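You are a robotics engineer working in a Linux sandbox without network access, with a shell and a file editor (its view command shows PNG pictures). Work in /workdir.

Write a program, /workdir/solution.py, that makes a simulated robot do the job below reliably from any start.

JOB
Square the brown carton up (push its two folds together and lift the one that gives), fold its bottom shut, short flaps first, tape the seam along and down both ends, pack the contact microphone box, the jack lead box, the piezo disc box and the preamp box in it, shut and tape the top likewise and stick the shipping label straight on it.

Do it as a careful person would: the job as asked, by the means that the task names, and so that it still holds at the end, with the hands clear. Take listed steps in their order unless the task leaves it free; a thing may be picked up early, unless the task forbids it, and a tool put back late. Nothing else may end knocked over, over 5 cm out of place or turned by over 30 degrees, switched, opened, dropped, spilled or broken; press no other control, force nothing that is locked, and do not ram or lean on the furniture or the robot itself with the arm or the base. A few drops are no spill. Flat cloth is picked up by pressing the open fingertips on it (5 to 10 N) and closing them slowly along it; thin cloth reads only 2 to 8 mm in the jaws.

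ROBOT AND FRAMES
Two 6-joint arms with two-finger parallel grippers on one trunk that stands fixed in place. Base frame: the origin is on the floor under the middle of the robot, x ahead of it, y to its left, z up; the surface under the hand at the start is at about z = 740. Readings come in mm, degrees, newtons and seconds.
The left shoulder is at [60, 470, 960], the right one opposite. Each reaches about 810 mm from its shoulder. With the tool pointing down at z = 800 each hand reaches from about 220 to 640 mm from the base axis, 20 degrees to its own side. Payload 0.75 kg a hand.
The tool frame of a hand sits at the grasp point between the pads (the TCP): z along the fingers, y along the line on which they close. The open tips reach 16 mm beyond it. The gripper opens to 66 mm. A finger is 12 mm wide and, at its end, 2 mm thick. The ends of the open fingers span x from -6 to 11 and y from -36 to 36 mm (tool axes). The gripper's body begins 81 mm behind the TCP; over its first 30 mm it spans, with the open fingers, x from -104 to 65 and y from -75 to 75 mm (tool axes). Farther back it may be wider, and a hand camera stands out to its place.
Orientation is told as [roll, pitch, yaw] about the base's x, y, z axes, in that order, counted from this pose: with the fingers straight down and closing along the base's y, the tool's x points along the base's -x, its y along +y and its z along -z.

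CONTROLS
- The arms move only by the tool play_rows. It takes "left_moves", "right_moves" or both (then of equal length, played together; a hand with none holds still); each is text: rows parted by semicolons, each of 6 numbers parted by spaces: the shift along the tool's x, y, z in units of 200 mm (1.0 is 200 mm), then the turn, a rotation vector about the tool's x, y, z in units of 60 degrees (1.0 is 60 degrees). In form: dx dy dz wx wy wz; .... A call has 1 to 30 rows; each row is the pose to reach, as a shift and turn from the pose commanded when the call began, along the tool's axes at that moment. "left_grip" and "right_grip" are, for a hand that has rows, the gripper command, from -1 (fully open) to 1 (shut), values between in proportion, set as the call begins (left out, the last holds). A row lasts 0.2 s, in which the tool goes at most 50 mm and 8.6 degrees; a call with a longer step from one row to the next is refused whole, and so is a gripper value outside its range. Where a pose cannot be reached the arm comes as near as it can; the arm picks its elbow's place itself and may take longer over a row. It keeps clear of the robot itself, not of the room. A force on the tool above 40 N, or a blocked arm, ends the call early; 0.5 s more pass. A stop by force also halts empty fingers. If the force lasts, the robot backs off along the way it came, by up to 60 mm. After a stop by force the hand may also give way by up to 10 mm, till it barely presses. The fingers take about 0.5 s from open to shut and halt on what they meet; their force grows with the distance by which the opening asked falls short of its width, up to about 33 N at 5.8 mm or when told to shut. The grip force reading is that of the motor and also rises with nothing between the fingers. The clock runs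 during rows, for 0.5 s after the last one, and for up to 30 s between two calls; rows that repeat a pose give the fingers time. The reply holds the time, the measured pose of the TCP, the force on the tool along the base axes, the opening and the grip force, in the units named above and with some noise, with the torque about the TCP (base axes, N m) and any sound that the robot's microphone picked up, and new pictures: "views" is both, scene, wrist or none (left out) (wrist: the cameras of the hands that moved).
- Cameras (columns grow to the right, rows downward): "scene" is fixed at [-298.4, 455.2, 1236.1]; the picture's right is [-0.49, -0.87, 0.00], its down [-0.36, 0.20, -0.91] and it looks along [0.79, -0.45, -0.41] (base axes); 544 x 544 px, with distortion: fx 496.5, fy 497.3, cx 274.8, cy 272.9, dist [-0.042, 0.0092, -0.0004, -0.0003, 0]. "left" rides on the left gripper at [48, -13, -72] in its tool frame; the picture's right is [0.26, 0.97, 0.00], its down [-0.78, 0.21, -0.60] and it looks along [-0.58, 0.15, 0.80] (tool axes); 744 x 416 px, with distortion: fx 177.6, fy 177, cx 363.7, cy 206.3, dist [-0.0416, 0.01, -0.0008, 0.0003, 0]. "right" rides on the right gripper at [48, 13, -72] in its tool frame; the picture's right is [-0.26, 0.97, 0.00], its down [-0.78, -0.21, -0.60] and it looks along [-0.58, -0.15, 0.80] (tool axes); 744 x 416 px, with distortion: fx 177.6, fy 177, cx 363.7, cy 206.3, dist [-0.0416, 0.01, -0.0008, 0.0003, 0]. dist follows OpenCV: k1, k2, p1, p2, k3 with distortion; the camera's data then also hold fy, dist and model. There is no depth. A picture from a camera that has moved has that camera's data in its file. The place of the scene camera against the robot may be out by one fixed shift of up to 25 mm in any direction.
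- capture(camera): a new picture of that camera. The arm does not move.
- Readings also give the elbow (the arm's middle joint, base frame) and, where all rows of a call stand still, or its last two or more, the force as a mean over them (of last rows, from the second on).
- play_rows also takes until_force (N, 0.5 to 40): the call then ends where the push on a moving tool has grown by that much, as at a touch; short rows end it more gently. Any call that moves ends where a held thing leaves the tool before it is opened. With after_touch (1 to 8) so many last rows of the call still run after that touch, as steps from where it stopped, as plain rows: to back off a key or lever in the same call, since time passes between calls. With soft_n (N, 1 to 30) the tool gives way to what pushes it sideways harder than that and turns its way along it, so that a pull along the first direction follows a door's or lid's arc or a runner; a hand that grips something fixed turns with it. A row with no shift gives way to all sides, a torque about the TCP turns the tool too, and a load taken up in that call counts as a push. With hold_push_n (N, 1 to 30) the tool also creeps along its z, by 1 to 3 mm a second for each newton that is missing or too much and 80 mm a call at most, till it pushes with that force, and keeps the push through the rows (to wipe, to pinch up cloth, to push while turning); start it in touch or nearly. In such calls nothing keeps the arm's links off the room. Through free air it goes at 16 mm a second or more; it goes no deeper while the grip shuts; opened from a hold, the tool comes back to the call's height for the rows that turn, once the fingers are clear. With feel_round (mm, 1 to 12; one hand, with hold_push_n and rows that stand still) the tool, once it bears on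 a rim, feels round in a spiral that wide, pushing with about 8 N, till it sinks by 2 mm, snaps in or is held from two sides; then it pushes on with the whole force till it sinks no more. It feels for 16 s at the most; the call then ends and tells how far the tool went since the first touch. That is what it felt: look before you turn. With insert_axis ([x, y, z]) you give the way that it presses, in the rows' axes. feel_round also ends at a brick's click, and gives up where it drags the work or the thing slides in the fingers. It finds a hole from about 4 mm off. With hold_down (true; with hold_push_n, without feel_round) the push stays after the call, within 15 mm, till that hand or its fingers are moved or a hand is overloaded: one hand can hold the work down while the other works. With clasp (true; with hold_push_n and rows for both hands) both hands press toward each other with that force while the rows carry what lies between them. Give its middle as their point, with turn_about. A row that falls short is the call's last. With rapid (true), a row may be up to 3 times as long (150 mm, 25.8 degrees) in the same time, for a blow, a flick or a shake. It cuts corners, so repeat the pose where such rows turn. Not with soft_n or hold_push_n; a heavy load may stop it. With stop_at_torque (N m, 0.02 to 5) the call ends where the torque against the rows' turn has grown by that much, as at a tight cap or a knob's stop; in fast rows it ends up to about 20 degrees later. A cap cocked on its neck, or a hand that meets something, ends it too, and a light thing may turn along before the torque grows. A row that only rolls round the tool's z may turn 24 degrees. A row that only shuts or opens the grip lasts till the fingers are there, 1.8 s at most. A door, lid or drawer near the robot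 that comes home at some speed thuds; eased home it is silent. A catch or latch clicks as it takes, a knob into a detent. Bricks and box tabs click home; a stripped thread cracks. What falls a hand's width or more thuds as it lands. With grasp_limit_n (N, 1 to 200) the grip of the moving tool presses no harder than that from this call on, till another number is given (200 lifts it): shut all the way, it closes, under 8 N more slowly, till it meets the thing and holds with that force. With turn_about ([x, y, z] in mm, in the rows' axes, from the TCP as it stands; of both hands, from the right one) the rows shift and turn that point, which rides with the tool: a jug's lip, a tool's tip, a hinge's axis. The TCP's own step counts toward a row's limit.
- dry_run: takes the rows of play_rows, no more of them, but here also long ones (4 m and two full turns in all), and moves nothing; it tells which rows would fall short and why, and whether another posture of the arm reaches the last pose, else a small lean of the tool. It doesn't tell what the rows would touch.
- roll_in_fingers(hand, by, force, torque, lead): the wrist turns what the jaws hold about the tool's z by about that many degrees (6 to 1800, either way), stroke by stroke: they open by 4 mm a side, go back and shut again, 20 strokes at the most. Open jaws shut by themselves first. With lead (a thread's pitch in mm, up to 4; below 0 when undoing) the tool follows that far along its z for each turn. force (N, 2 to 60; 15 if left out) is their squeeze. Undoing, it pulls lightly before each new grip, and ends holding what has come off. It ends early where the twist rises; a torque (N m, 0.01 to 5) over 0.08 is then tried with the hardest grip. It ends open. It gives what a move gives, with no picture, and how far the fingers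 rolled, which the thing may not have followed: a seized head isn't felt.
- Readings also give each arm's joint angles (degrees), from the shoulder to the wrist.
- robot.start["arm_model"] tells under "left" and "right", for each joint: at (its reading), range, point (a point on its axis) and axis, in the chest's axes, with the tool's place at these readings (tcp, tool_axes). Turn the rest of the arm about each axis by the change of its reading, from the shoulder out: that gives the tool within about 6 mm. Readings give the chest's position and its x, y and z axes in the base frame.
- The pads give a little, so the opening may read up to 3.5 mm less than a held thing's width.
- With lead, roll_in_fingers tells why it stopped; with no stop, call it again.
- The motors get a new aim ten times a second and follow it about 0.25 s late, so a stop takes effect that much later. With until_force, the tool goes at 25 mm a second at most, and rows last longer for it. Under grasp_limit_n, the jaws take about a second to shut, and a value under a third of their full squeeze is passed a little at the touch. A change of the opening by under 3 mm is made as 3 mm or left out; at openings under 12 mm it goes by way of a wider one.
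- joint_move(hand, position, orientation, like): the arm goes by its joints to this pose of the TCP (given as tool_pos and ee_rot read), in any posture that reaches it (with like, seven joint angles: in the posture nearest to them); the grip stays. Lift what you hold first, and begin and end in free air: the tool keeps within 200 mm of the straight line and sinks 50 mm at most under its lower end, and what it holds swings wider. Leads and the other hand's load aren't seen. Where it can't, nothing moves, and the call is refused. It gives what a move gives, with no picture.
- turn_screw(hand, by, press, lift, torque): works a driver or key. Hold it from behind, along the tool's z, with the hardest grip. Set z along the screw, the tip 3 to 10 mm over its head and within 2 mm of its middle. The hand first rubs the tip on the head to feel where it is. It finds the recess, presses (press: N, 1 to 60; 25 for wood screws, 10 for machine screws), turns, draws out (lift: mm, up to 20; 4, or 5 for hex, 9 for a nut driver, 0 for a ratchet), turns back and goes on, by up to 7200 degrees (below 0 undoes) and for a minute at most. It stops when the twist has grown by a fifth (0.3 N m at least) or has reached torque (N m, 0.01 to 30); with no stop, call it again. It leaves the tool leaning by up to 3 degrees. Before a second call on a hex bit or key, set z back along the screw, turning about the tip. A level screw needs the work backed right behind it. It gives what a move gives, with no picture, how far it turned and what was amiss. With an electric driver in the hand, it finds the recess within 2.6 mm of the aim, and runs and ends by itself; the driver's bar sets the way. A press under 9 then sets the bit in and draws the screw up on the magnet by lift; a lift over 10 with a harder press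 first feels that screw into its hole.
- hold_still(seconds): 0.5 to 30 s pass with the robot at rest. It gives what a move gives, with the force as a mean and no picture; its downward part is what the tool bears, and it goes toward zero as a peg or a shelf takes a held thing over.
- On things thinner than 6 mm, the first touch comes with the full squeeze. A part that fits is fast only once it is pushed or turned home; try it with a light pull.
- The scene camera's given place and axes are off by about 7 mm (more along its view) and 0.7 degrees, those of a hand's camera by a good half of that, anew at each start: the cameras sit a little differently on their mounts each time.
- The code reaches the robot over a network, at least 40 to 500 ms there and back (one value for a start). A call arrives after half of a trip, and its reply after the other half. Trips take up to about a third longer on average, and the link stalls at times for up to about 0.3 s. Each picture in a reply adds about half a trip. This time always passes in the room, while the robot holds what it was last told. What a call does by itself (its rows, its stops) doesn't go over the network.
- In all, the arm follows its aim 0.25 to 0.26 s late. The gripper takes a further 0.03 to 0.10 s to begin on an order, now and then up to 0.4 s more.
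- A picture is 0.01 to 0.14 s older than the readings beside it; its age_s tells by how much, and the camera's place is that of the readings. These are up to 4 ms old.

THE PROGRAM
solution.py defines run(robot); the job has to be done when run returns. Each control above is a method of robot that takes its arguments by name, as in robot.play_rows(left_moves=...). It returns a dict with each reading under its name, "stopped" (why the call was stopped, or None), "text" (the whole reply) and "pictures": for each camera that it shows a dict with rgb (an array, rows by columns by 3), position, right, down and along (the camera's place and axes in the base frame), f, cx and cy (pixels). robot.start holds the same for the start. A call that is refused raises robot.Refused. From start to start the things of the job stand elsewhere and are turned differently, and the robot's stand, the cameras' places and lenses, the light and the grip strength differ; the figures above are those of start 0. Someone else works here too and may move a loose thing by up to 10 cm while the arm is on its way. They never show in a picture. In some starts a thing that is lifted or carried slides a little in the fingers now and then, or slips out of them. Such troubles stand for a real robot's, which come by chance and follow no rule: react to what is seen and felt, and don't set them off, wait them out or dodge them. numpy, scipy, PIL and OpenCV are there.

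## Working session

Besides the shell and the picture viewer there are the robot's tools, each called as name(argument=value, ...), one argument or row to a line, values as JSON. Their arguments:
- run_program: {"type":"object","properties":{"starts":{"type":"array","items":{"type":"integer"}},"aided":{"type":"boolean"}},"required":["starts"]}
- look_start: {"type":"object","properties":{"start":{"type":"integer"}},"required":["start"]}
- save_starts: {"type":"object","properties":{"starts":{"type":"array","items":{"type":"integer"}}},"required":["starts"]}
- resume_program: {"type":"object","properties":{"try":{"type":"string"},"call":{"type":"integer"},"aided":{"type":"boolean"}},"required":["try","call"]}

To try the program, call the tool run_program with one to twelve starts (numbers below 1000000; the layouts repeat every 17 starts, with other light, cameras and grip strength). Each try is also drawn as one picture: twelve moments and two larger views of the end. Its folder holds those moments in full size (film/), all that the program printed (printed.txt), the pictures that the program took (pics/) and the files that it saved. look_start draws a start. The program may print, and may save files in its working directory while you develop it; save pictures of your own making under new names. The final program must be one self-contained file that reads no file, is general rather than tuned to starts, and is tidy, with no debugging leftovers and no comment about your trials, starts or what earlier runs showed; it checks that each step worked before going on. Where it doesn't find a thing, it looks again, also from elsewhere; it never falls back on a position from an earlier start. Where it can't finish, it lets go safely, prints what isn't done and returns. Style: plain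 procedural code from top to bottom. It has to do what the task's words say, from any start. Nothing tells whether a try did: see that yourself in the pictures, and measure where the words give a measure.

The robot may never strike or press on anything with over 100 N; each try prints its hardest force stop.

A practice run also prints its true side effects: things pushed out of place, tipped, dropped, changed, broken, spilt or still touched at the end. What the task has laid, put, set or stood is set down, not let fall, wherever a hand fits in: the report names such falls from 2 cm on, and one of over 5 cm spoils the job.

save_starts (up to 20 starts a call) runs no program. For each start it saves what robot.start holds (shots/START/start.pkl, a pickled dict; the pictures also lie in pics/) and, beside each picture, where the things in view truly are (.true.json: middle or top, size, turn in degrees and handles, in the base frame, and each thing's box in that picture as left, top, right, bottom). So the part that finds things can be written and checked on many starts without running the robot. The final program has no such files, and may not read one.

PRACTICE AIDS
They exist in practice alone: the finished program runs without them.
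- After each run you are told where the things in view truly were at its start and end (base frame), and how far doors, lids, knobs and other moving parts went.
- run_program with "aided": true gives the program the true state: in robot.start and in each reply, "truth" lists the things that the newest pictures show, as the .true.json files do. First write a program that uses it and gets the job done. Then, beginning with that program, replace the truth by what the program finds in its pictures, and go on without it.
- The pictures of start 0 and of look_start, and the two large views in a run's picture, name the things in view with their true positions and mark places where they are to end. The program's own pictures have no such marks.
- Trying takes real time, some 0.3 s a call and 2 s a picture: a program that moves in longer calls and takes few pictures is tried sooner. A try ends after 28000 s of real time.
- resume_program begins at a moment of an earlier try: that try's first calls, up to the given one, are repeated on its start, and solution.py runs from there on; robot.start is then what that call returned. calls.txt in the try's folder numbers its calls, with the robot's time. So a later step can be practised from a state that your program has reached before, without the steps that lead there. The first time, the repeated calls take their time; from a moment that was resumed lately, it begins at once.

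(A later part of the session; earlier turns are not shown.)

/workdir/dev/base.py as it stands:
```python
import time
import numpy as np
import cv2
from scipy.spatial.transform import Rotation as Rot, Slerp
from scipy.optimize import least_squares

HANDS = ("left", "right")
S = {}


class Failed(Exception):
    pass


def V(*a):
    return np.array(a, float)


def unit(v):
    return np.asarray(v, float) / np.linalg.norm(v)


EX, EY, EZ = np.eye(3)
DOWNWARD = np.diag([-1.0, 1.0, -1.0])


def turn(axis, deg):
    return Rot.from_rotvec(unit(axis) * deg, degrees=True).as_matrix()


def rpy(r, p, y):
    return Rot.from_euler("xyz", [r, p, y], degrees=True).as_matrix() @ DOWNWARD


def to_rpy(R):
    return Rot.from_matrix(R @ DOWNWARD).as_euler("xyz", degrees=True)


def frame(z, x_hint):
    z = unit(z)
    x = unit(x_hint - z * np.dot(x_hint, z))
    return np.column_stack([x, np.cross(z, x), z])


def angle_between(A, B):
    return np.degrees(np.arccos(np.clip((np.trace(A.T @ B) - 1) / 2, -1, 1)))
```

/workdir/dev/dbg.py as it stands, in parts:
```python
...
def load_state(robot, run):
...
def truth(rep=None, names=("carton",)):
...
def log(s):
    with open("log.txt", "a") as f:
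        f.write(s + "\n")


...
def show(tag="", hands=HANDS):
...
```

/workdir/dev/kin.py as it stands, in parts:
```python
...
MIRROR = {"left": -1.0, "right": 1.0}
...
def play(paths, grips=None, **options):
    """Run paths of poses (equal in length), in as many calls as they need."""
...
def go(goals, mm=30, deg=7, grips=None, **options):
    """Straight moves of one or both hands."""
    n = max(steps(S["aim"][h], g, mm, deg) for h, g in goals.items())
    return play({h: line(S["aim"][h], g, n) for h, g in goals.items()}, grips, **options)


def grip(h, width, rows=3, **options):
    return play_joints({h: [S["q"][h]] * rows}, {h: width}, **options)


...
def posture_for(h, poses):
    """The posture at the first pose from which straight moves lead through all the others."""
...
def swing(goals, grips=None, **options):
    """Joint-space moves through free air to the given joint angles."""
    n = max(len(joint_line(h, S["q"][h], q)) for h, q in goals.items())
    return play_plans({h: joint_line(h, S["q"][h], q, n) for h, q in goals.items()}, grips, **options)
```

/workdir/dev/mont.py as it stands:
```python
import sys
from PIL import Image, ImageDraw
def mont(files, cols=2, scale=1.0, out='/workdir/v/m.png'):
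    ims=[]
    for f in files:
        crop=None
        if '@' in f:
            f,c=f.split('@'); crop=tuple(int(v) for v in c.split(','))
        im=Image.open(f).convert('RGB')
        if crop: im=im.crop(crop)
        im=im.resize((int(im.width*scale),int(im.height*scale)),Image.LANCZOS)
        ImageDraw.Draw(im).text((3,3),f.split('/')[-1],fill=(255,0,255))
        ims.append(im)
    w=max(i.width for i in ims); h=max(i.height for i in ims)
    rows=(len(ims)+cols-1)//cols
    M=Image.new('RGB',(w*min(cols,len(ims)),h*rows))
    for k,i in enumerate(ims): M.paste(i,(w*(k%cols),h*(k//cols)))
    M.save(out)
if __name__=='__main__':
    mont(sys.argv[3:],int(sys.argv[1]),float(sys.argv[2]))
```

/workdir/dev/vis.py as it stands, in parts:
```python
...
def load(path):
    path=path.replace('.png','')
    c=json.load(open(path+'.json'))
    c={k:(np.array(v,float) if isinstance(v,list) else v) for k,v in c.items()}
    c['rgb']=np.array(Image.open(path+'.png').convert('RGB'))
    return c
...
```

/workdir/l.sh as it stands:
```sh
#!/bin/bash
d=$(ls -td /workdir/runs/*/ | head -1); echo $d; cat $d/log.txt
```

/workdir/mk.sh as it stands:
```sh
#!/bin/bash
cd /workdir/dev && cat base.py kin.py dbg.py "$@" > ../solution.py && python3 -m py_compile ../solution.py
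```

```bash
cd /workdir; ls runs/013_start2/pics runs/015_start2/pics runs/014_start2/pics | grep -v json | tr '\n' ' '; cat runs/015_start2/log.txt; cat runs/013_start2/log.txt; python3 dev/mont.py 2 1.0 $(ls runs/015_start2/pics/*left.png | tail -4)
```

```text
runs/013_start2/pics: 000_left.png 000_right.png 000_scene.png 001_right.png 002_right.png 004_right.png 006_right.png 006_scene.png 008_right.png 008_scene.png 012_right.png 019_right.png 019_scene.png 021_left.png  runs/014_start2/pics: 021_right.png 021_scene.png 022_left.png 022_right.png 022_scene.png 029_left.png 032_left.png 036_left.png 039_left.png 040_right.png 040_scene.png 042_left.png 043_right.png 043_scene.png 045_left.png 046_right.png 046_scene.png 048_left.png  runs/015_start2/pics: 022_right.png 022_scene.png 033_left.png 042_left.png above t=38.5  | l [478,170,791] off [3,0,1] F [-1,1,2] w 65.9 | r [473,-175,981] off [-2,-1,-13] F [2,3,-10] w 21.6
pin t=40.5  | l [481,168,766] off [6,-2,10] F [-11,5,21] w 65.9 | r [473,-174,982] off [-2,-1,-12] F [3,3,-9] w 21.6
down [375,0] t=43.9  | r [374,-161,953] off [0,2,4] F [0,0,8] w 21.6
roll t=46.9  | r [377,-95,955] off [3,-1,5] F [-2,-7,4] w 21.6
    F [-1.97, -7.18, 4.16] M [0.3, 0.1, 0.22] grip 32.7 w 21.6
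lift t=50.5  | r [373,-85,1002] off [-2,-1,-12] F [2,2,-10] w 21.6
    F [1.76, 1.7, -9.52] M [0.27, -0.08, 0.2] grip 32.5 w 21.6
   truth: 
down [475,30] t=56.1  | r [473,-256,906] off [-1,0,-1] F [0,0,2] w 21.6
roll t=59.1  | r [475,-187,907] off [1,-1,0] F [-4,-5,3] w 21.6
    F [-3.84, -5.23, 2.75] M [0.5, 0.16, 0.14] grip 33.0 w 21.6
lift t=62.7  | r [472,-177,959] off [-3,-1,-12] F [2,2,-8] w 21.6
    F [1.91, 2.31, -8.73] M [-0.22, -0.1, -0.14] grip 32.7 w 21.6
   truth: 
down [475,-30] t=69.4  | r [474,-59,942] off [0,3,7] F [0,1,7] w 21.6
roll t=72.4  | r [479,4,941] off [5,-4,6] F [-6,-14,5] w 21.6
    F [-6.07, -14.56, 4.0] M [-0.53, -0.24, 0.22] grip 33.4 w 21.6
above t=3.2  | r [453,-277,855] off [-2,2,-2] F [0,-1,3] w 65.9
   truth: red tape gun [498, -258, 769] yaw 6.0 tilt 0
at t=5.1  | r [452,-277,765] off [-3,2,-2] F [2,1,2] w 65.9
shut t=6.7  | r [452,-278,763] off [-3,1,-4] F [-1,-1,3] w 21.6
   truth: red tape gun [498, -255, 769] yaw 4.0 tilt 0
    F [-1.03, -0.93, 2.33] M [0.16, -0.13, -0.1] grip 33.0 w 21.6
up t=9.2  | r [447,-280,770] off [-8,-2,-12] F [3,2,-10] w 21.9
   truth: red tape gun [493, -257, 774] yaw 5.0 tilt 2
    F [4.5, 2.12, -9.69] M [-0.09, 0.09, 0.03] grip 32.7 w 21.6
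up t=12.9  | r [448,-278,856] off [-7,1,-11] F [2,1,-10] w 21.9
   truth: red tape gun [494, -254, 837] yaw 6.0 tilt 27
    F [1.87, 0.95, -10.24] M [-0.07, -0.04, 0.01] grip 33.1 w 21.6
   truth: red tape gun [495, -254, 838] yaw 6.0 tilt 30
dn t=20.8  | r [451,-278,855] off [-4,1,-7] F [2,2,1] w 21.6
    F [0.42, 0.73, 1.13] M [-0.18, -0.06, 0.02] grip 33.0 w 21.6
up t=24.1  | r [452,-280,984] off [-3,-1,-13] F [2,1,-10] w 21.6
    F [1.6, 1.16, -9.02] M [-0.05, -0.01, -0.06] grip 32.5 w 21.6
horizontal t=33.9  | r [449,-121,996] off [-1,-1,-14] F [3,9,-10] w 21.6
   truth: red tape gun [481, -138, 954] yaw 0.0 tilt 127
    F [2.74, 6.47, -9.41] M [0.11, 0.02, -0.16] grip 33.1 w 21.6
   truth: red tape gun [481, -139, 954] yaw -1.0 tilt 127
```

View /workdir/v/m.png

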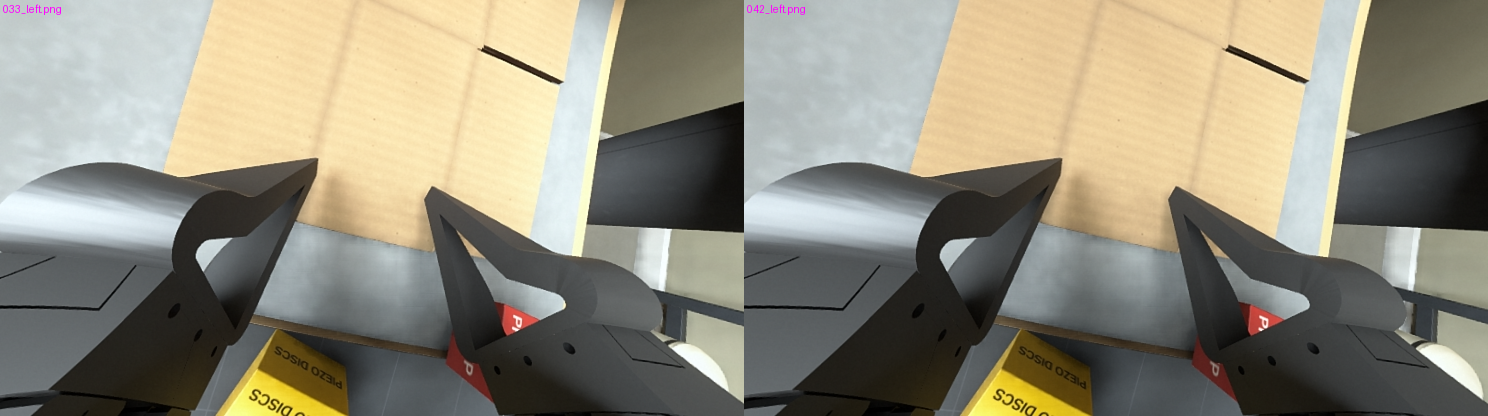

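```bash
cd /workdir; python3 dev/mont.py 2 1.0 runs/013_start2/pics/001_right.png runs/013_start2/pics/002_right.png runs/013_start2/pics/021_left.png runs/014_start2/pics/022_left.png runs/014_start2/pics/036_left.png runs/014_start2/pics/048_left.png
```

```text
(no output)
```

View /workdir/v/m.png

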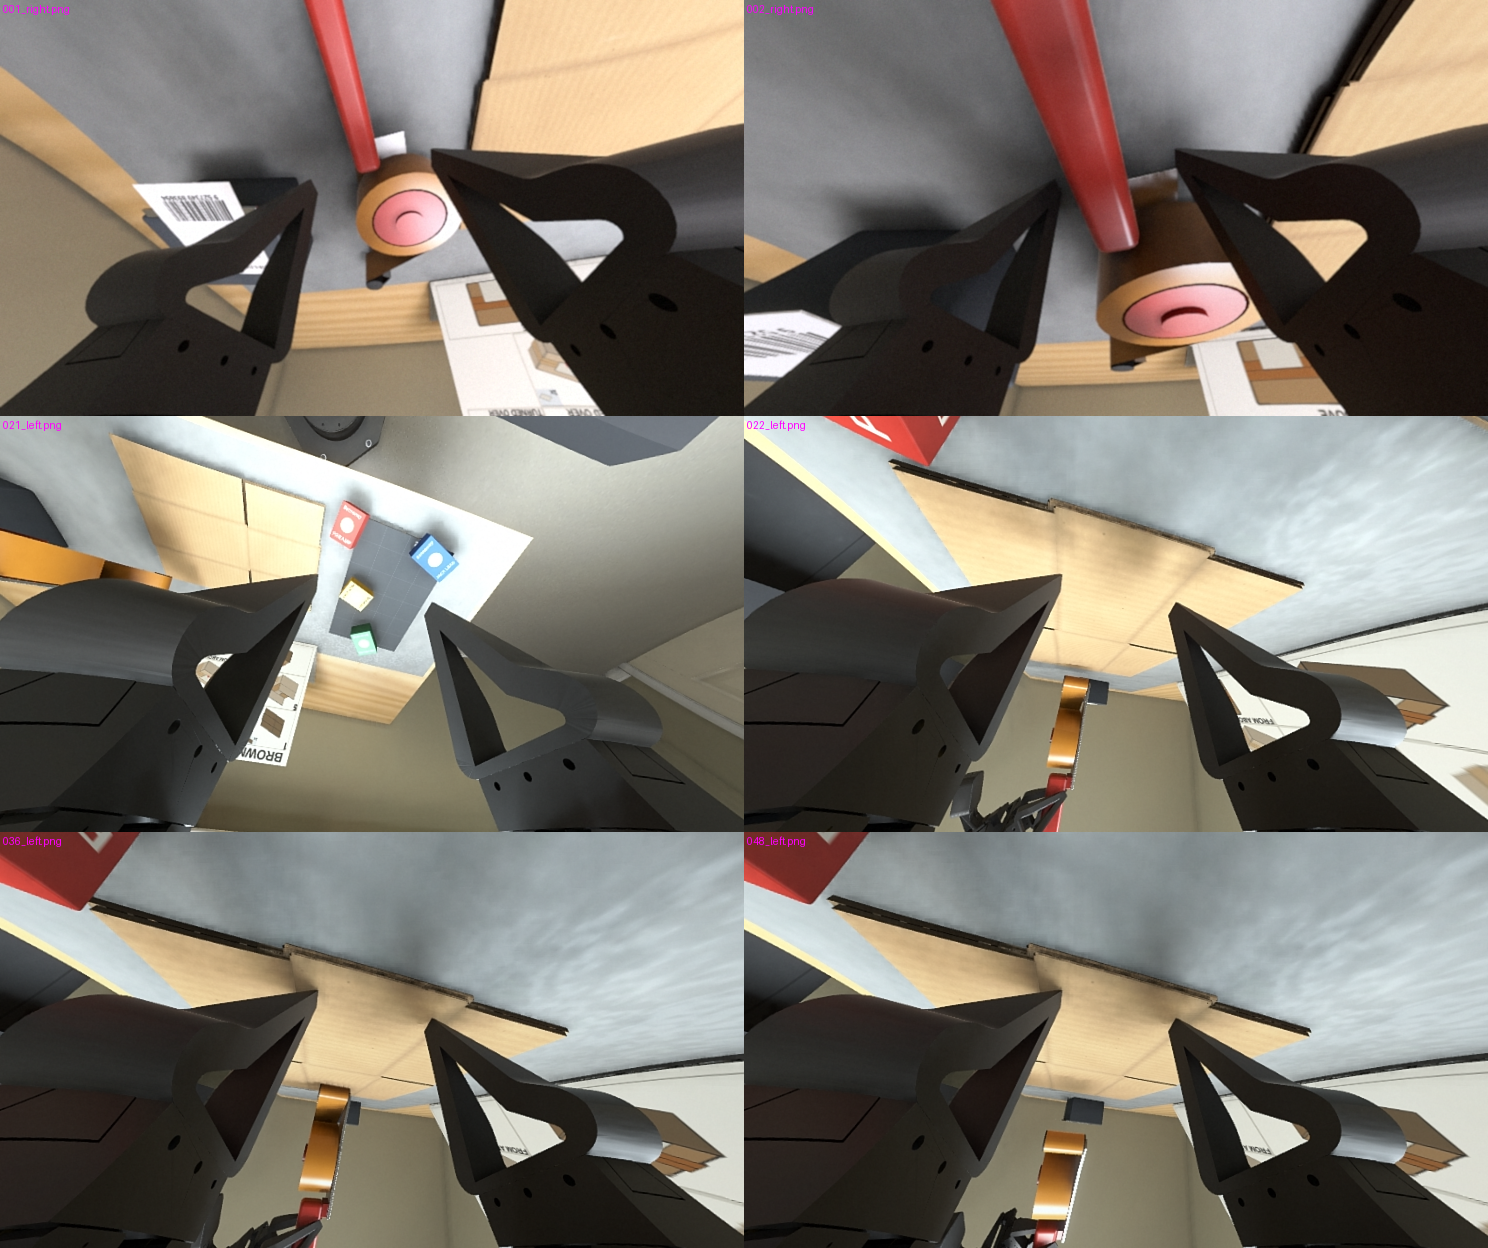

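```bash
cd /workdir; cat > dev/a9.py <<'EOF'
import json,glob,numpy as np
from PIL import Image, ImageDraw
im=Image.new('RGB',(1500,1500),'white'); d=ImageDraw.Draw(im)
col={'contact':'green','jack':'blue','piezo':'gold','preamp':'red','order':'gray','red tape':'maroon','shipping':'black'}
for s in range(17):
    T={}
    for f in glob.glob(f'shots/{s}/pics/*.true.json'):
        for t in json.load(open(f))['things']: T[t['name']]=t
    fl=T.get('brown carton front bottom flap') or T.get('brown carton front top flap')
    X=T['brown carton back wall']['centre'][0] if 'brown carton back wall' in T else T['brown carton left wall']['centre'][0]
    Y=T['brown carton inside']['top'][1]
    ox,oy=(s%3)*500+250,(s//3)*250+125
    def P(x,y): return (ox-(y)*0.42, oy-(x-470)*0.42)
    def rect(c,sz,yaw,colr):
        a=np.radians(yaw); u=np.array([np.cos(a),np.sin(a)]); v=np.array([-u[1],u[0]])
        pts=[np.array(c[:2])+i*u*sz[0]/2+j*v*sz[1]/2 for i,j in((1,1),(1,-1),(-1,-1),(-1,1))]
        d.polygon([P(*p) for p in pts],outline=colr); return np.array(pts)
    rect([X,Y-75],[248,360],0,'brown'); rect([X,Y-75],[96,360],0,'brown')
    out=[]
    for n,t in T.items():
        for k,c in col.items():
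            if n.startswith(k):
                pts=rect(t['centre'],t['size'],t['yaw'],c)
                if 'box' in n or 'board' in n:
                    e=np.vstack([np.linspace(pts[i],pts[(i+1)%4],30) for i in range(4)])
                    m=np.abs(e[:,0]-X)<45
                    if m.any() and e[m,1].min()-Y-105<100: out.append('%s %.0f h%.0f'%(k,e[m,1].min()-Y-105,t['foot_top_z'][1]-740))
                if 'gun' in n: out.append('gun %s %s'%(np.array(t['centre'][:2])-[X,Y],t['yaw']))
    d.text((ox-240,oy-120),f'{s} X={X} Y={Y}',fill='black')
    print(s,X,Y,out)
im.save('v/m.png')
EOF
python3 dev/a9.py
```

```text
0 425.0 85.0 ['jack 17 h48']
1 475.0 35.0 ['jack 94 h41', 'order 64 h9']
2 475.0 85.0 ['piezo 62 h37', 'order 63 h9', 'gun [  23. -343.] 6.0']
3 425.0 85.0 ['preamp 82 h43', 'order 56 h9']
4 425.0 85.0 ['order 71 h9']
5 425.0 85.0 ['piezo 21 h43', 'order 55 h9']
6 425.0 85.0 ['order 47 h9']
7 475.0 35.0 ['order 61 h9']
8 425.0 85.0 ['preamp 57 h43', 'order 52 h9']
9 425.0 85.0 ['order 57 h9']
10 425.0 -15.0 ['preamp 60 h49', 'order 66 h9']
11 425.0 -15.0 ['order 46 h9']
12 425.0 35.0 ['order 80 h9']
13 425.0 85.0 ['preamp 50 h43', 'order 35 h9']
14 425.0 85.0 ['piezo 81 h37', 'order 55 h9']
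15 425.0 85.0 ['order 41 h9']
16 475.0 35.0 ['preamp 39 h48', 'order 60 h9']
```

View /workdir/v/m.png

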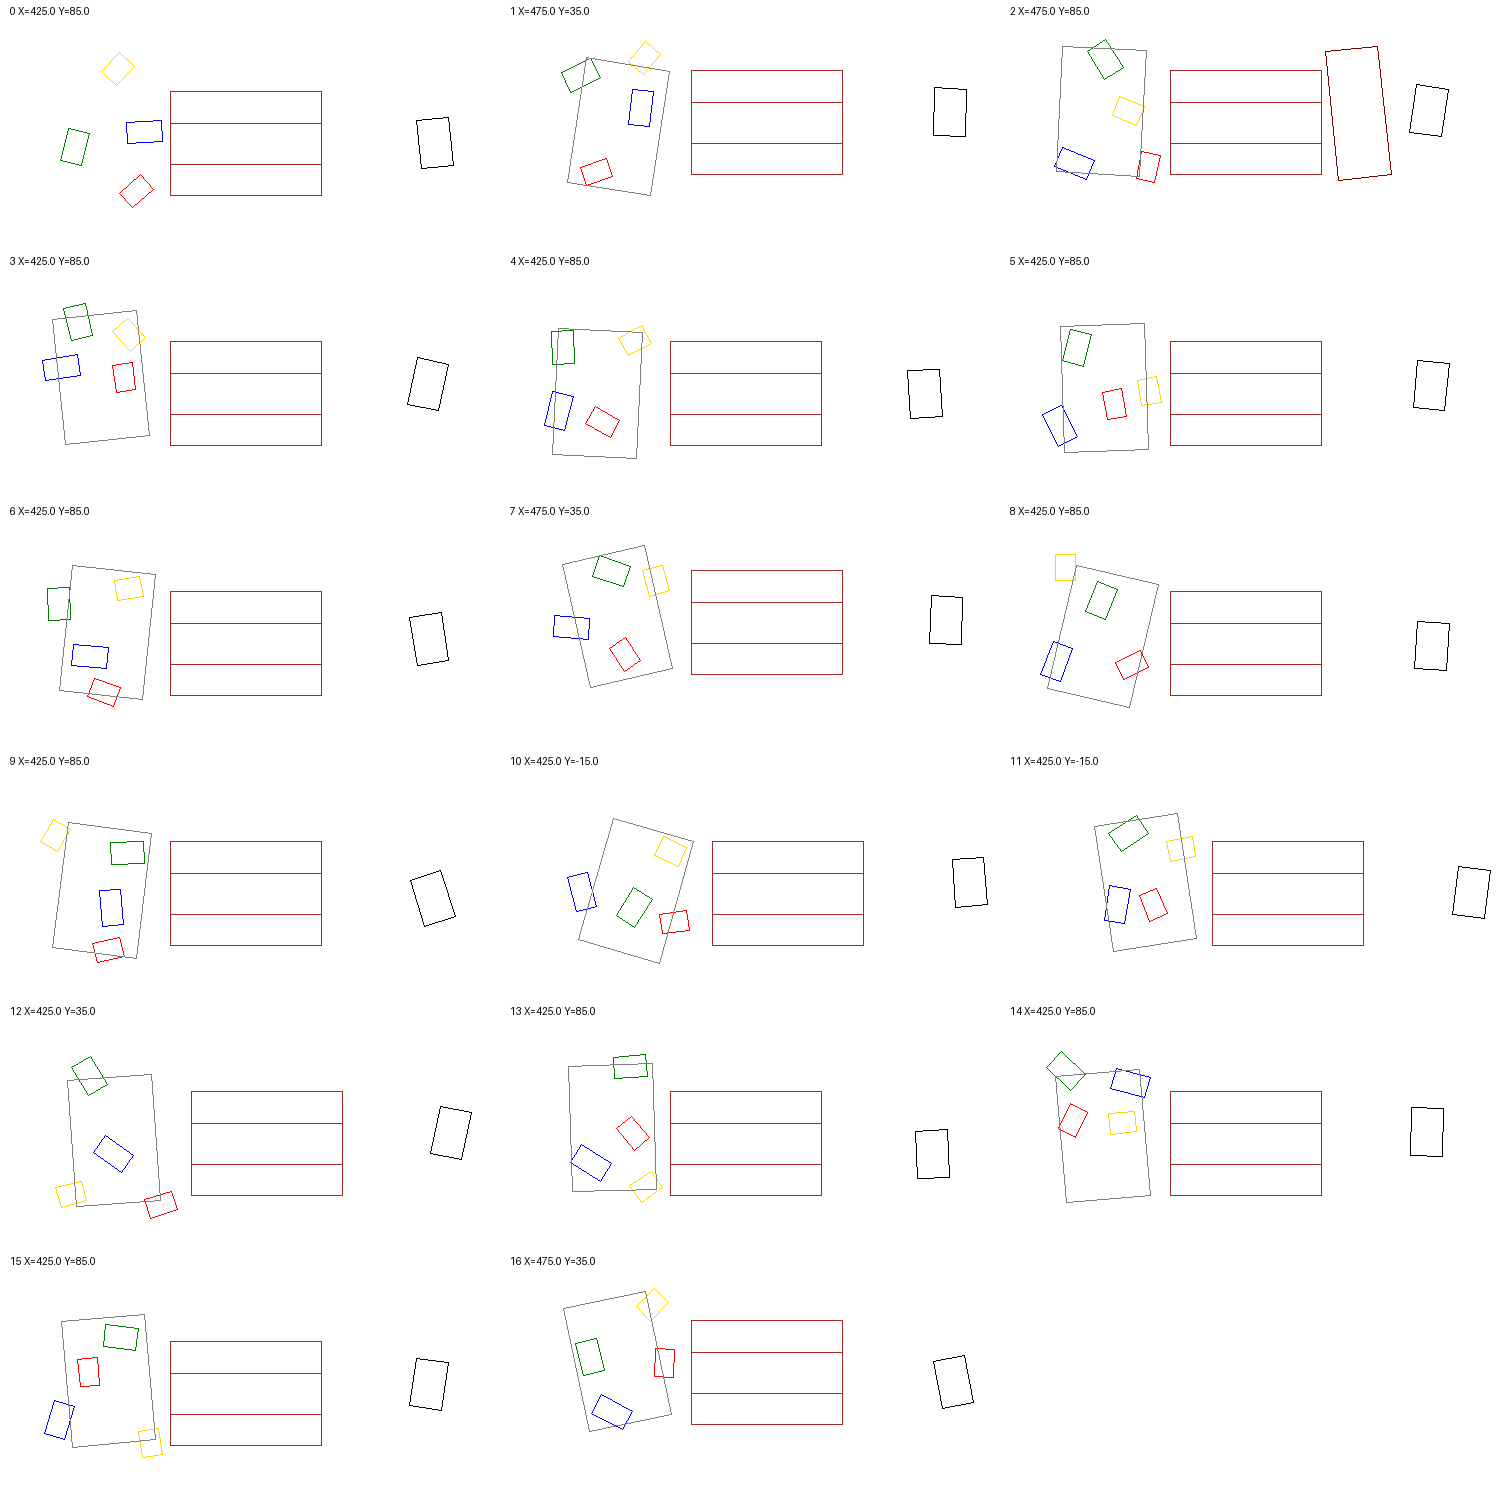

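```bash
cd /workdir; cat >> dev/dbg.py <<'EOF'


def things(cam="scene"):
    r = S["robot"].capture(camera=cam)
    truth(r)
    return {t["name"].replace("brown carton ", ""): t for t in r.get("truth", [])}


def sind(a): return np.sin(np.radians(a))
def cosd(a): return np.cos(np.radians(a))
def edge(p, R, up=0): return (p - R @ V(-6, 0, 16 - up), R)
def tip(p, R): return (p - 16 * R[:, 2], R)
EOF
cat > dev/e10.py <<'EOF'
def run(robot):
    load_state(robot, "011_start2")
    def at(X, th, be, yb, tl, tr, up=12, gap=0):
        RL = frame(V(0, -sind(tl), -cosd(tl)), EY)
        RR = frame(V(0, sind(tr), -cosd(tr)), -EY)
        return {"left": edge(V(X, yb - 2 + gap + 210 * cosd(be), 743 + 210 * sind(be)), RL),
                "right": edge(V(X, yb - 4 - gap - 150 * cosd(th - be), 747 + 150 * sind(th - be)), RR, up)}
    def through(X, keys, forces, tag):
        keys = np.array(keys, float)
        for k, f in zip(range(1, len(keys)), forces):
            ps = [at(X, *(keys[k - 1] + (keys[k] - keys[k - 1]) * t)) for t in np.linspace(0, 1, 13)[1:]]
            play({h: [p[h] for p in ps] for h in HANDS}, push={"left": V(0, -f, 0), "right": V(0, f, 0)}, views="scene"); show("%s%d" % (tag, k)); truth()
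    through(442, [(16, 0, -16, 21, -6), (30, 0, -16, 21, 0), (64, 0, -40, 28, 10), (22, 0, -40, 25, 0)], (8, 2, 0), "a")
    go({h: (S["aim"][h][0] + V(0, -MIRROR[h] * 20, 0), S["aim"][h][1]) for h in HANDS}, mm=8)
    go({h: (S["aim"][h][0] + V(0, 0, 60), S["aim"][h][1]) for h in HANDS}, mm=15, grips={"left": 50, "right": 50}); show("off")
    T = things()
    print(T)
EOF
./mk.sh e10.py
```

```text
(no output)
```

resume_program(
  try="011_start2",
  call=13,
  aided=true,
)

```text
start 2: the program ran to its end; ended at 31 s after 6 calls; force stops 0; side effects: none; picture: runs/022_start2/film.png
truly, at the start (base frame, mm): contact microphone box middle [626.0, 345.0, 767.0], turned 122.0 degrees; brown carton inside top [432.0, 85.0, 818.0], turned -90.0 degrees; jack lead box middle [378.0, 418.0, 765.0], turned 158.0 degrees; piezo disc box middle [503.0, 290.0, 763.0], turned -22.0 degrees; preamp box middle [370.0, 242.0, 762.0], turned 78.0 degrees; shipping label middle [504.0, -426.0, 815.0], turned -98.0 degrees; brown carton back bottom flap middle [388.0, -65.0, 751.0], turned to 0.0 degrees (shut 90.0, open 0.0); brown carton front bottom flap middle [388.0, 85.0, 742.0], turned to 0.0 degrees (shut 90.0, open 0.0); brown carton left bottom flap middle [392.0, 115.0, 748.0], turned to 0.0 degrees (shut 90.0, open 0.0); order board middle [503.0, 354.0, 744.0], turned -93.0 degrees; brown carton back wall middle [475.0, -65.0, 751.0], turned to 178.0 degrees (shut 90.0, open 0.0); brown carton left wall middle [475.0, 115.0, 748.0], turned to 2.0 degrees (shut 90.0, open 0.0); brown carton left top flap middle [557.0, 115.0, 748.0], turned to 0.0 degrees (shut 90.0, open 0.0); brown carton back top flap middle [561.0, -65.0,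 751.0], turned to 0.0 degrees (shut 90.0, open 0.0); brown carton front top flap middle [561.0, 85.0, 742.0], turned to 0.0 degrees (shut 90.0, open 0.0); red tape gun middle [498.0, -258.0, 769.0], turned 6.0 degrees
truly, at the end (base frame, mm): brown carton middle [479.0, 65.0, 742.0], turned -91.0 degrees; contact microphone box middle [626.0, 345.0, 767.0], turned 122.0 degrees; brown carton inside top [436.0, 65.0, 818.0], turned -91.0 degrees; jack lead box middle [378.0, 418.0, 765.0], turned 158.0 degrees; piezo disc box middle [503.0, 290.0, 763.0], turned -22.0 degrees; preamp box middle [365.0, 241.0, 762.0], turned 78.0 degrees; shipping label middle [504.0, -426.0, 815.0], turned -98.0 degrees; brown carton left wall middle [479.0, 100.0, 771.0], turned to 20.3 degrees (shut 90.0, open 0.0); brown carton left bottom flap middle [397.0, 101.0, 771.0], turned to 0.0 degrees (shut 90.0, open 0.0); red tape gun middle [498.0, -258.0, 769.0], turned 6.0 degrees; brown carton right wall middle [476.0, -111.0, 768.0], turned to 20.3 degrees (shut 90.0, open 0.0); brown carton right bottom flap middle [394.0, -110.0, 768.0], turned to 0.0 degrees (shut 90.0, open 0.0); brown carton back wall middle [477.0, -76.0, 798.0], turned to 159.7 degrees (shut 90.0, open 0.0); brown carton back bottom flap middle [391.0, -75.0, 798.0], turned to 0.0 degrees (shut 90.0, open 0.0); brown carton front bottom flap middle [392.0, 66.0, 742.0], turned to 0.4 degrees (shut 90.0, open 0.0); brown carton left top flap middle [561.0, 99.0, 771.0], turned to 0.0 degrees (shut 90.0, open 0.0)
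truly, parts that move: brown carton back bottom flap turns from 90 (shut) to 0 (open) degrees: 0 at the start, 0 to 0 on the way, 0 at the end; brown carton front bottom flap turns from 90 (shut) to 0 (open) degrees: 0 at the start, 0 to 0.4 on the way, 0.4 at the end; brown carton left bottom flap turns from 90 (shut) to 0 (open) degrees: 0 at the start, 0 to 0 on the way, 0 at the end; brown carton back wall turns from 90 (shut) to 0 (open) degrees: 178 at the start, 117.1 to 178 on the way, 159.7 at the end; brown carton left wall turns from 90 (shut) to 0 (open) degrees: 2 at the start, 2 to 62.9 on the way, 20.3 at the end; brown carton left top flap turns from 90 (shut) to 0 (open) degrees: 0 at the start, 0 to 0 on the way, 0 at the end; brown carton back top flap turns from 90 (shut) to 0 (open) degrees: 0 at the start, 0 to 0 on the way, 0 at the end; brown carton front top flap turns from 90 (shut) to 0 (open) degrees: 0 at the start, 0 to 0 on the way, 0 at the end
 box': {'name': 'piezo disc box', 'centre': [503.0, 290.0, 763.0], 'size': [48.0, 62.0, 28.0], 'yaw': -22.0, 'tilt': 0, 'foot_top_z': [749.0, 777.0]}, 'preamp box': {'name': 'preamp box', 'centre': [365.0, 241.0, 762.0], 'size': [46.0, 66.0, 34.0], 'yaw': 78.0, 'tilt': 15, 'foot_top_z': [740.0, 785.0]}, 'shipping label': {'name': 'shipping label', 'centre': [504.0, -426.0, 815.0], 'size': [76.0, 114.0, 0.0], 'yaw': -98.0, 'tilt': 0, 'foot_top_z': [814.0, 816.0]}, 'left wall': {'name': 'brown carton left wall', 'centre': [479.0, 100.0, 771.0], 'moves': 'turns', 'axis': [-1.0, 0.01, 0.0], 'pivot': [478.0, 29.0, 796.0], 'now': 20.3, 'shut_open': [90.0, 0.0]}, 'left bottom flap': {'name': 'brown carton left bottom flap', 'centre': [397.0, 101.0, 771.0], 'handles': [[367.0, 79.0, 780.0]], 'moves': 'turns',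 'axis': [-0.01, -0.94, 0.35], 'pivot': [435.0, 101.0, 771.0], 'now': 0.0, 'shut_open': [90.0, 0.0]}, 'red tape gun': {'name': 'red tape gun', 'centre': [498.0, -258.0, 769.0], 'size': [307.0, 125.0, 58.0], 'yaw': 6.0, 'tilt': 0, 'foot_top_z': [740.0, 798.0], 'handles': [[407.0, -284.0, 769.0]]}, 'right wall': {'name': 'brown carton right wall', 'centre': [476.0, -111.0, 768.0], 'moves': 'turns', 'axis': [-1.0, 0.01, 0.0], 'pivot': [477.0, -40.0, 743.0], 'now': 20.3, 'shut_open': [90.0, 0.0]}, 'right bottom flap': {'name': 'brown carton right bottom flap', 'centre': [394.0, -110.0, 768.0], 'handles': [[365.0, -87.0, 760.0]], 'moves': 'turns', 'axis': [0.01, 0.94, -0.35], 'pivot': [432.0, -111.0, 768.0], 'now': 0.0, 'shut_open': [90.0, 0.0]}, 'back wall': {'name': 'brown carton back wall', 'centre': [477.0, -76.0, 798.0], 'moves': 'turns', 'axis': [-1.0, 0.01, 0.0], 'pivot': [476.0, -181.0, 796.0], 'now': 159.7, 'shut_open': [90.0, 0.0]}, 'back bottom flap': {'name': 'brown carton back bottom flap', 'centre': [391.0, -75.0, 798.0], 'handles': [[360.0, -108.0, 798.0]], 'moves': 'turns', 'axis': [-0.01, -1.0, 0.0], 'pivot': [429.0, -75.0, 798.0], 'now': 0.0, 'shut_open': [90.0, 0.0]}, 'front bottom flap': {'name': 'brown carton front bottom flap', 'centre': [392.0, 66.0, 742.0], 'handles': [[363.0, 100.0, 742.0]], 'moves': 'turns', 'axis': [0.01, 1.0, 0.0], 'pivot': [430.0, 65.0, 742.0], 'now': 0.4, 'shut_open': [90.0, 0.0]}, 'left top flap': {'name': 'brown carton left top flap', 'centre': [561.0, 99.0, 771.0], 'handles': [[591.0, 99.0, 771.0]], 'moves': 'turns', 'axis': [0.01, 0.94, -0.35], 'pivot': [523.0, 100.0, 771.0], 'now': 0.0, 'shut_open': [90.0, 0.0]}}
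```

```bash
cd /workdir; ./l.sh; cat $(ls -td runs/*/ | head -1)/calls.txt | cut -c1-100 | tail -5
```

```text
/workdir/runs/022_start2/
a1 t=21.8  | l [445,199,757] off [3,-4,1] F [-4,11,3] w 0.0 | r [445,-155,823] off [3,1,-3] F [5,-5,-2] w 0.0
   truth: Kb=0 Kw=150 brown carton [480, 88, 742] yaw -91.0 tilt 0 fb=0 lb=0 lw=30 rb=0 rt=-0 rw=30
a2 t=24.9  | l [448,181,757] off [6,0,3] F [-2,3,4] w 0.0 | r [443,-119,882] off [1,-3,-3] F [-1,-4,-2] w 0.0
   truth: Kb=0 Kt=0 Kw=117 brown carton [481, 66, 743] yaw -92.0 tilt 1 fb=0 lb=0 lt=0 lw=63 rb=0 rt=-0 rw=63
a3 t=28.0  | l [446,179,757] off [4,-2,2] F [-3,1,1] w 0.0 | r [441,-188,806] off [-1,1,-1] F [1,1,3] w 0.0
   truth: Kb=0 Kw=160 brown carton [479, 65, 742] yaw -91.0 tilt 0 fb=0 lb=0 lw=20 rb=0 rt=-0 rw=20
off t=30.7  | l [442,201,810] off [0,1,-5] F [0,-1,-5] w 50.2 | r [440,-210,862] off [-2,-1,-5] F [1,1,-6] w 49.7
   truth: Kb=0 Kw=160 brown carton [479, 65, 742] yaw -91.0 tilt 0 fb=0 lb=0 lt=0 lw=20 rb=0 rw=20
15 24.9 s play_rows
16 28.0 s play_rows
17 29.2 s play_rows
18 30.7 s play_rows
19 30.8 s capture
```

```bash
cd /workdir; cat > dev/e11.py <<'EOF'
def cradle(X, yb, th, w=30, back=0):
    a = max(45, th / 2)
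    u, n = V(0, cosd(a), -sind(a)), V(0, sind(a), cosd(a))
    C = V(X, yb - 150 * cosd(th), 743.5 + 1.5 + 150 * sind(th))
    m = V(0, -sind(th), -cosd(th)) if th > a else -n
    yz = np.linalg.solve([[0, 1], m[1:]], [3.5 - n[2] * w / 2, 3.5 + m @ n * w / 2])
    return tip(C + V(0, *yz) - back * u, frame(u, -EX))

def run(robot):
    load_state(robot, "022_start2")
    X = 478
    def left(yb, tl, gap=0, z=0):
        RL = frame(V(0, -sind(tl), -cosd(tl)), EY)
        return edge(V(X, yb + 210 + gap, 740 + 12 * sind(tl) - 1 + z), RL)
    q = posture_for("right", [cradle(X, -40, 20, back=50), cradle(X, -40, 20), cradle(X, -150, 85), cradle(X, -150, 133)])
    log("q %s now %s" % (q.round(), S["q"]["right"].round()))
    go({"right": (S["aim"]["right"][0] + V(0, 0, 40), S["aim"]["right"][1])}, grips={"right": 30})
    swing({"right": q}); show("swung")
    go({"left": left(-40, 21, 12, 15), "right": cradle(X, -40, 20, back=15)}, mm=10); show("near")
    go({"left": left(-40, 21, 12), "right": cradle(X, -40, 20, back=10)}, mm=4, views="both"); show("near"); truth()
    go({"left": left(-40, 21, -2), "right": cradle(X, -40, 20)}, mm=4, views="both"); show("in"); truth()
    def through(keys, pushes, tag):
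        keys = np.array(keys, float)
        for k, f in zip(range(1, len(keys)), pushes):
            ks = [keys[k - 1] + (keys[k] - keys[k - 1]) * t for t in np.linspace(0, 1, 13)[1:]]
            play({"left": [left(yb, tl, gap, z) for th, yb, tl, gap, z in ks], "right": [cradle(X, yb, th) for th, yb, tl, gap, z in ks]},
                 push={"left": V(0, -f[0], 0), "right": V(0, f[0], -f[1])}, views="scene"); show("%s%d" % (tag, k)); truth()
    through([(20, -40, 21, -2, 0), (58, -100, 21, -2, 0), (85, -150, 45, -2, 0), (87, -150, 45, -2, 0), (90, -150, 40, 80, 130), (110, -150, 40, 120, 160), (133, -150, 40, 120, 160), (90, -150, 40, 120, 160)],
            [(2, 0), (2, 2), (1, 8), (0, 8), (0, 7), (0, 3), (0, 0)], "k")
    go({"right": cradle(X, -150, 90, back=50)}, mm=10); show("off"); things()
EOF
./mk.sh e11.py
```

```text
(no output)
```

resume_program(
  try="022_start2",
  call=19,
  aided=true,
)

```text
start 2: the program ran to its end; ended at 64 s after 14 calls; force stops 0; side effects: none; picture: runs/023_start2/film.png
truly, at the start (base frame, mm): contact microphone box middle [626.0, 345.0, 767.0], turned 122.0 degrees; brown carton inside top [432.0, 85.0, 818.0], turned -90.0 degrees; jack lead box middle [378.0, 418.0, 765.0], turned 158.0 degrees; piezo disc box middle [503.0, 290.0, 763.0], turned -22.0 degrees; preamp box middle [370.0, 242.0, 762.0], turned 78.0 degrees; shipping label middle [504.0, -426.0, 815.0], turned -98.0 degrees; brown carton back bottom flap middle [388.0, -65.0, 751.0], turned to 0.0 degrees (shut 90.0, open 0.0); brown carton front bottom flap middle [388.0, 85.0, 742.0], turned to 0.0 degrees (shut 90.0, open 0.0); brown carton left bottom flap middle [392.0, 115.0, 748.0], turned to 0.0 degrees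 (shut 90.0, open 0.0); order board middle [503.0, 354.0, 744.0], turned -93.0 degrees; brown carton back wall middle [475.0, -65.0, 751.0], turned to 178.0 degrees (shut 90.0, open 0.0); brown carton left wall middle [475.0, 115.0, 748.0], turned to 2.0 degrees (shut 90.0, open 0.0); brown carton left top flap middle [557.0, 115.0, 748.0], turned to 0.0 degrees (shut 90.0, open 0.0); brown carton back top flap middle [561.0, -65.0, 751.0], turned to 0.0 degrees (shut 90.0, open 0.0); brown carton front top flap middle [561.0, 85.0, 742.0], turned to 0.0 degrees (shut 90.0, open 0.0); red tape gun middle [498.0, -258.0, 769.0], turned 6.0 degrees
truly, at the end (base frame, mm): brown carton middle [476.0, 125.0, 761.0], turned -91.0 degrees; contact microphone box middle [626.0, 345.0, 767.0], turned 122.0 degrees; brown carton inside top [434.0, 112.0, 836.0], turned -91.0 degrees; jack lead box middle [378.0, 418.0, 765.0], turned 158.0 degrees; piezo disc box middle [503.0, 290.0, 763.0], turned -22.0 degrees; preamp box middle [365.0, 242.0, 762.0], turned 78.0 degrees; shipping label middle [504.0, -426.0, 815.0], turned -98.0 degrees; brown carton left wall middle [476.0, 156.0, 803.0], turned to 25.8 degrees (shut 90.0, open 0.0); brown carton left bottom flap middle [394.0, 157.0, 803.0], turned to 0.2 degrees (shut 90.0, open 0.0); brown carton left top flap middle [559.0, 155.0, 803.0], turned to 0.0 degrees (shut 90.0, open 0.0); red tape gun middle [500.0, -258.0, 769.0], turned 5.0 degrees; brown carton front bottom flap middle [390.0, 126.0, 761.0], turned to 0.7 degrees (shut 90.0, open 0.0); brown carton front top flap middle [562.0, 124.0, 761.0], turned to 0.5 degrees (shut 90.0, open 0.0); brown carton back wall middle [475.0, -20.0, 804.0], turned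 to 154.2 degrees (shut 90.0, open 0.0); brown carton right wall middle [474.0, -51.0, 762.0], turned to 25.8 degrees (shut 90.0, open 0.0); brown carton back top flap middle [561.0, -21.0, 804.0], turned to 0.1 degrees (shut 90.0, open 0.0)
truly, parts that move: brown carton back bottom flap turns from 90 (shut) to 0 (open) degrees: 0 at the start, 0 to 0.2 on the way, 0.2 at the end; brown carton front bottom flap turns from 90 (shut) to 0 (open) degrees: 0 at the start, 0 to 0.7 on the way, 0.7 at the end; brown carton left bottom flap turns from 90 (shut) to 0 (open) degrees: 0 at the start, 0 to 0.2 on the way, 0.2 at the end; brown carton back wall turns from 90 (shut) to 0 (open) degrees: 178 at the start, 105.3 to 178 on the way, 154.2 at the end; brown carton left wall turns from 90 (shut) to 0 (open) degrees: 2 at the start, 2 to 74.7 on the way, 25.8 at the end; brown carton left top flap turns from 90 (shut) to 0 (open) degrees: 0 at the start, 0 to 0 on the way, 0 at the end; brown carton back top flap turns from 90 (shut) to 0 (open) degrees: 0 at the start, 0 to 0.1 on the way, 0.1 at the end; brown carton front top flap turns from 90 (shut) to 0 (open) degrees: 0 at the start, 0 to 0.5 on the way, 0.5 at the end
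state /workdir/runs/022_start2/state_00030.7.pkl time 30.8
```

```bash
cd /workdir; ./l.sh
```

```text
/workdir/runs/023_start2/
q [ 17.  33.  99.  60.  51. -25.] now [ 34.  28.  88.   0.  64. -56.]
swung t=35.7  | l [443,200,811] off [1,0,-4] F [0,0,-5] w 50.2 | r [475,-203,834] off [-3,1,-2] F [1,1,4] w 29.7
near t=37.5  | l [477,193,770] off [-1,0,-1] F [-8,4,2] w 50.2 | r [478,-178,811] off [0,1,0] F [-6,-4,3] w 29.7
near t=38.9  | l [479,192,757] off [1,-2,1] F [-6,3,7] w 49.7 | r [478,-175,807] off [0,1,-1] F [-6,-3,4] w 29.7
   truth: Kt=0 Kw=163 brown carton [478, 77, 742] yaw -90.0 tilt 0 lb=0 lt=0 lw=17 rb=0 rt=-0 rw=17
in t=40.5  | l [481,190,757] off [3,11,1] F [-15,13,13] w 48.9 | r [481,-173,802] off [3,-4,1] F [-8,-8,7] w 29.7
   truth: Kt=0 Kw=165 brown carton [480, 80, 742] yaw -90.0 tilt 0 lb=0 lt=0 lw=15 rb=0 rt=-0 rw=15
k1 t=43.7  | l [494,142,756] off [16,22,0] F [-8,16,7] w 50.2 | r [482,-180,875] off [4,-7,-1] F [0,-4,-1] w 30.0
   truth: Kt=0 Kw=132 brown carton [487, 29, 742] yaw -92.0 tilt 0 lb=0 lt=0 lw=48 rb=0 rt=-0 rw=48
k2 t=46.7  | l [503,101,756] off [25,28,1] F [-3,16,14] w 50.2 | r [487,-176,906] off [9,-10,8] F [-1,-6,7] w 29.4
   truth: Kb=0 Kt=0 Kw=108 brown carton [493, -18, 744] yaw -93.0 tilt 1 lb=0 lt=0 lw=72 rb=0 rt=-0 rw=72
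k3 t=49.8  | l [503,101,755] off [25,28,1] F [-2,13,11] w 49.7 | r [487,-170,907] off [9,-9,8] F [-8,-9,19] w 28.4
   truth: Kb=0 Kt=0 Kw=105 brown carton [493, -18, 744] yaw -93.0 tilt 1 lb=0 lt=0 lw=75 rb=0 rt=-0 rw=75
k4 t=52.9  | l [479,158,875] off [1,3,-10] F [9,-2,-5] w 50.2 | r [476,-159,886] off [-2,-5,-14] F [-2,-3,2] w 30.0
   truth: Kb=0 Kt=0 Kw=115 brown carton [475, 56, 817] yaw -91.0 tilt 27 lb=0 lt=0 lw=65 rb=0 rt=-0 rw=65
k5 t=56.0  | l [479,197,908] off [1,3,-7] F [10,-4,-4] w 50.2 | r [471,-107,878] off [-7,-2,-16] F [-8,-4,1] w 29.7
   truth: Kb=0 Kt=0 Kw=153 brown carton [475, 125, 762] yaw -90.0 tilt 11 lb=0 lt=0 lw=27 rb=0 rt=0 rw=27
k6 t=59.1  | l [477,197,908] off [-1,2,-7] F [8,-4,-3] w 50.2 | r [475,-54,860] off [-3,-1,-7] F [-10,-7,1] w 29.7
   truth: Kb=0 Kt=0 Kw=154 brown carton [476, 125, 761] yaw -91.0 tilt 10 lb=0 lt=0 lw=26 rb=0 rt=0 rw=26
k7 t=62.2  | l [477,197,908] off [-1,3,-7] F [8,-2,-3] w 50.2 | r [476,-154,893] off [-2,0,-7] F [9,4,-3] w 29.7
   truth: Kb=0 Kt=0 Kw=154 brown carton [476, 125, 761] yaw -91.0 tilt 10 lb=0 lt=0 lw=26 rt=0 rw=26
off t=64.0  | l [477,197,909] off [-1,3,-6] F [7,-2,-2] w 50.2 | r [475,-191,928] off [-3,-1,-6] F [9,4,-4] w 29.7
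   truth: Kt=0 Kw=154 brown carton [476, 125, 761] yaw -91.0 tilt 10 fb=1 ft=0 lb=0 lt=0 lw=26 rw=26
```

```bash
cd /workdir
cat > dev/e12.py <<'EOF'
def run(robot):
    load_state(robot, "022_start2")
    X, yb, zt = 477, -40, 798
    def pinch(be, a, xf, back=0, lift=0, psi=35):
        """be: tube's tilt; a: flap bent outward; xf: far lower edge x"""
        T = turn(EY, be)
        hinge = V(xf, yb + 33, 740 + lift) + T @ V(-172, 0, zt - 740)
        F = turn(EY, be + a)
        u = F @ V(cosd(psi), sind(psi), 0)
        R = frame(u, F @ V(sind(psi), -cosd(psi), 0))
        return hinge + F @ V(-76 + 6, 0, 0) - back * u, R
    a0 = 25
    path = [pinch(0, a0, X + 124, 50), pinch(0, a0, X + 124), pinch(45, 10, 520), pinch(90, 0, 380)]
    q = posture_for("right", path)
    log("q %s now %s" % (q.round(), S["q"]["right"].round()))
    go({h: (S["aim"][h][0] + V(0, 0, 80), S["aim"][h][1]) for h in HANDS}, grips={"right": 60})
    up = posture_for("right", [(path[0][0] + V(0, 0, 80), path[0][1])] + path)
    swing({"right": up}); show("swung")
    go({"right": pinch(0, a0, X + 124, 50, -18)}, mm=20, views="both"); show("near")
    go({"right": pinch(0, a0, X + 124, 0, -18)}, mm=8, views="both"); show("in"); truth()
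    grip("right", 0, views="both"); show("shut"); truth()
    play({"right": [pinch(be, a0 * (1 - be / 90), X + 124 - (X + 124 - 380) * (be / 90) ** 2, 0, 10) for be in np.linspace(0, 45, 12)]}, views="scene"); show("45"); truth()
    play({"right": [pinch(be, a0 * (1 - be / 90), X + 124 - (X + 124 - 380) * (be / 90) ** 2, 0, 15) for be in np.linspace(45, 90, 12)[1:]]}, views="scene"); show("90"); truth()
    go({"right": pinch(90, 0, 380, 0, -2)}, mm=4, views="scene"); show("down"); truth()
    grip("right", 40, views="scene"); show("open"); truth()
    go({"right": pinch(90, 0, 380, 70)}, mm=15, views="both"); show("off"); truth()
EOF
./mk.sh e12.py
```

```text
(no output)
```

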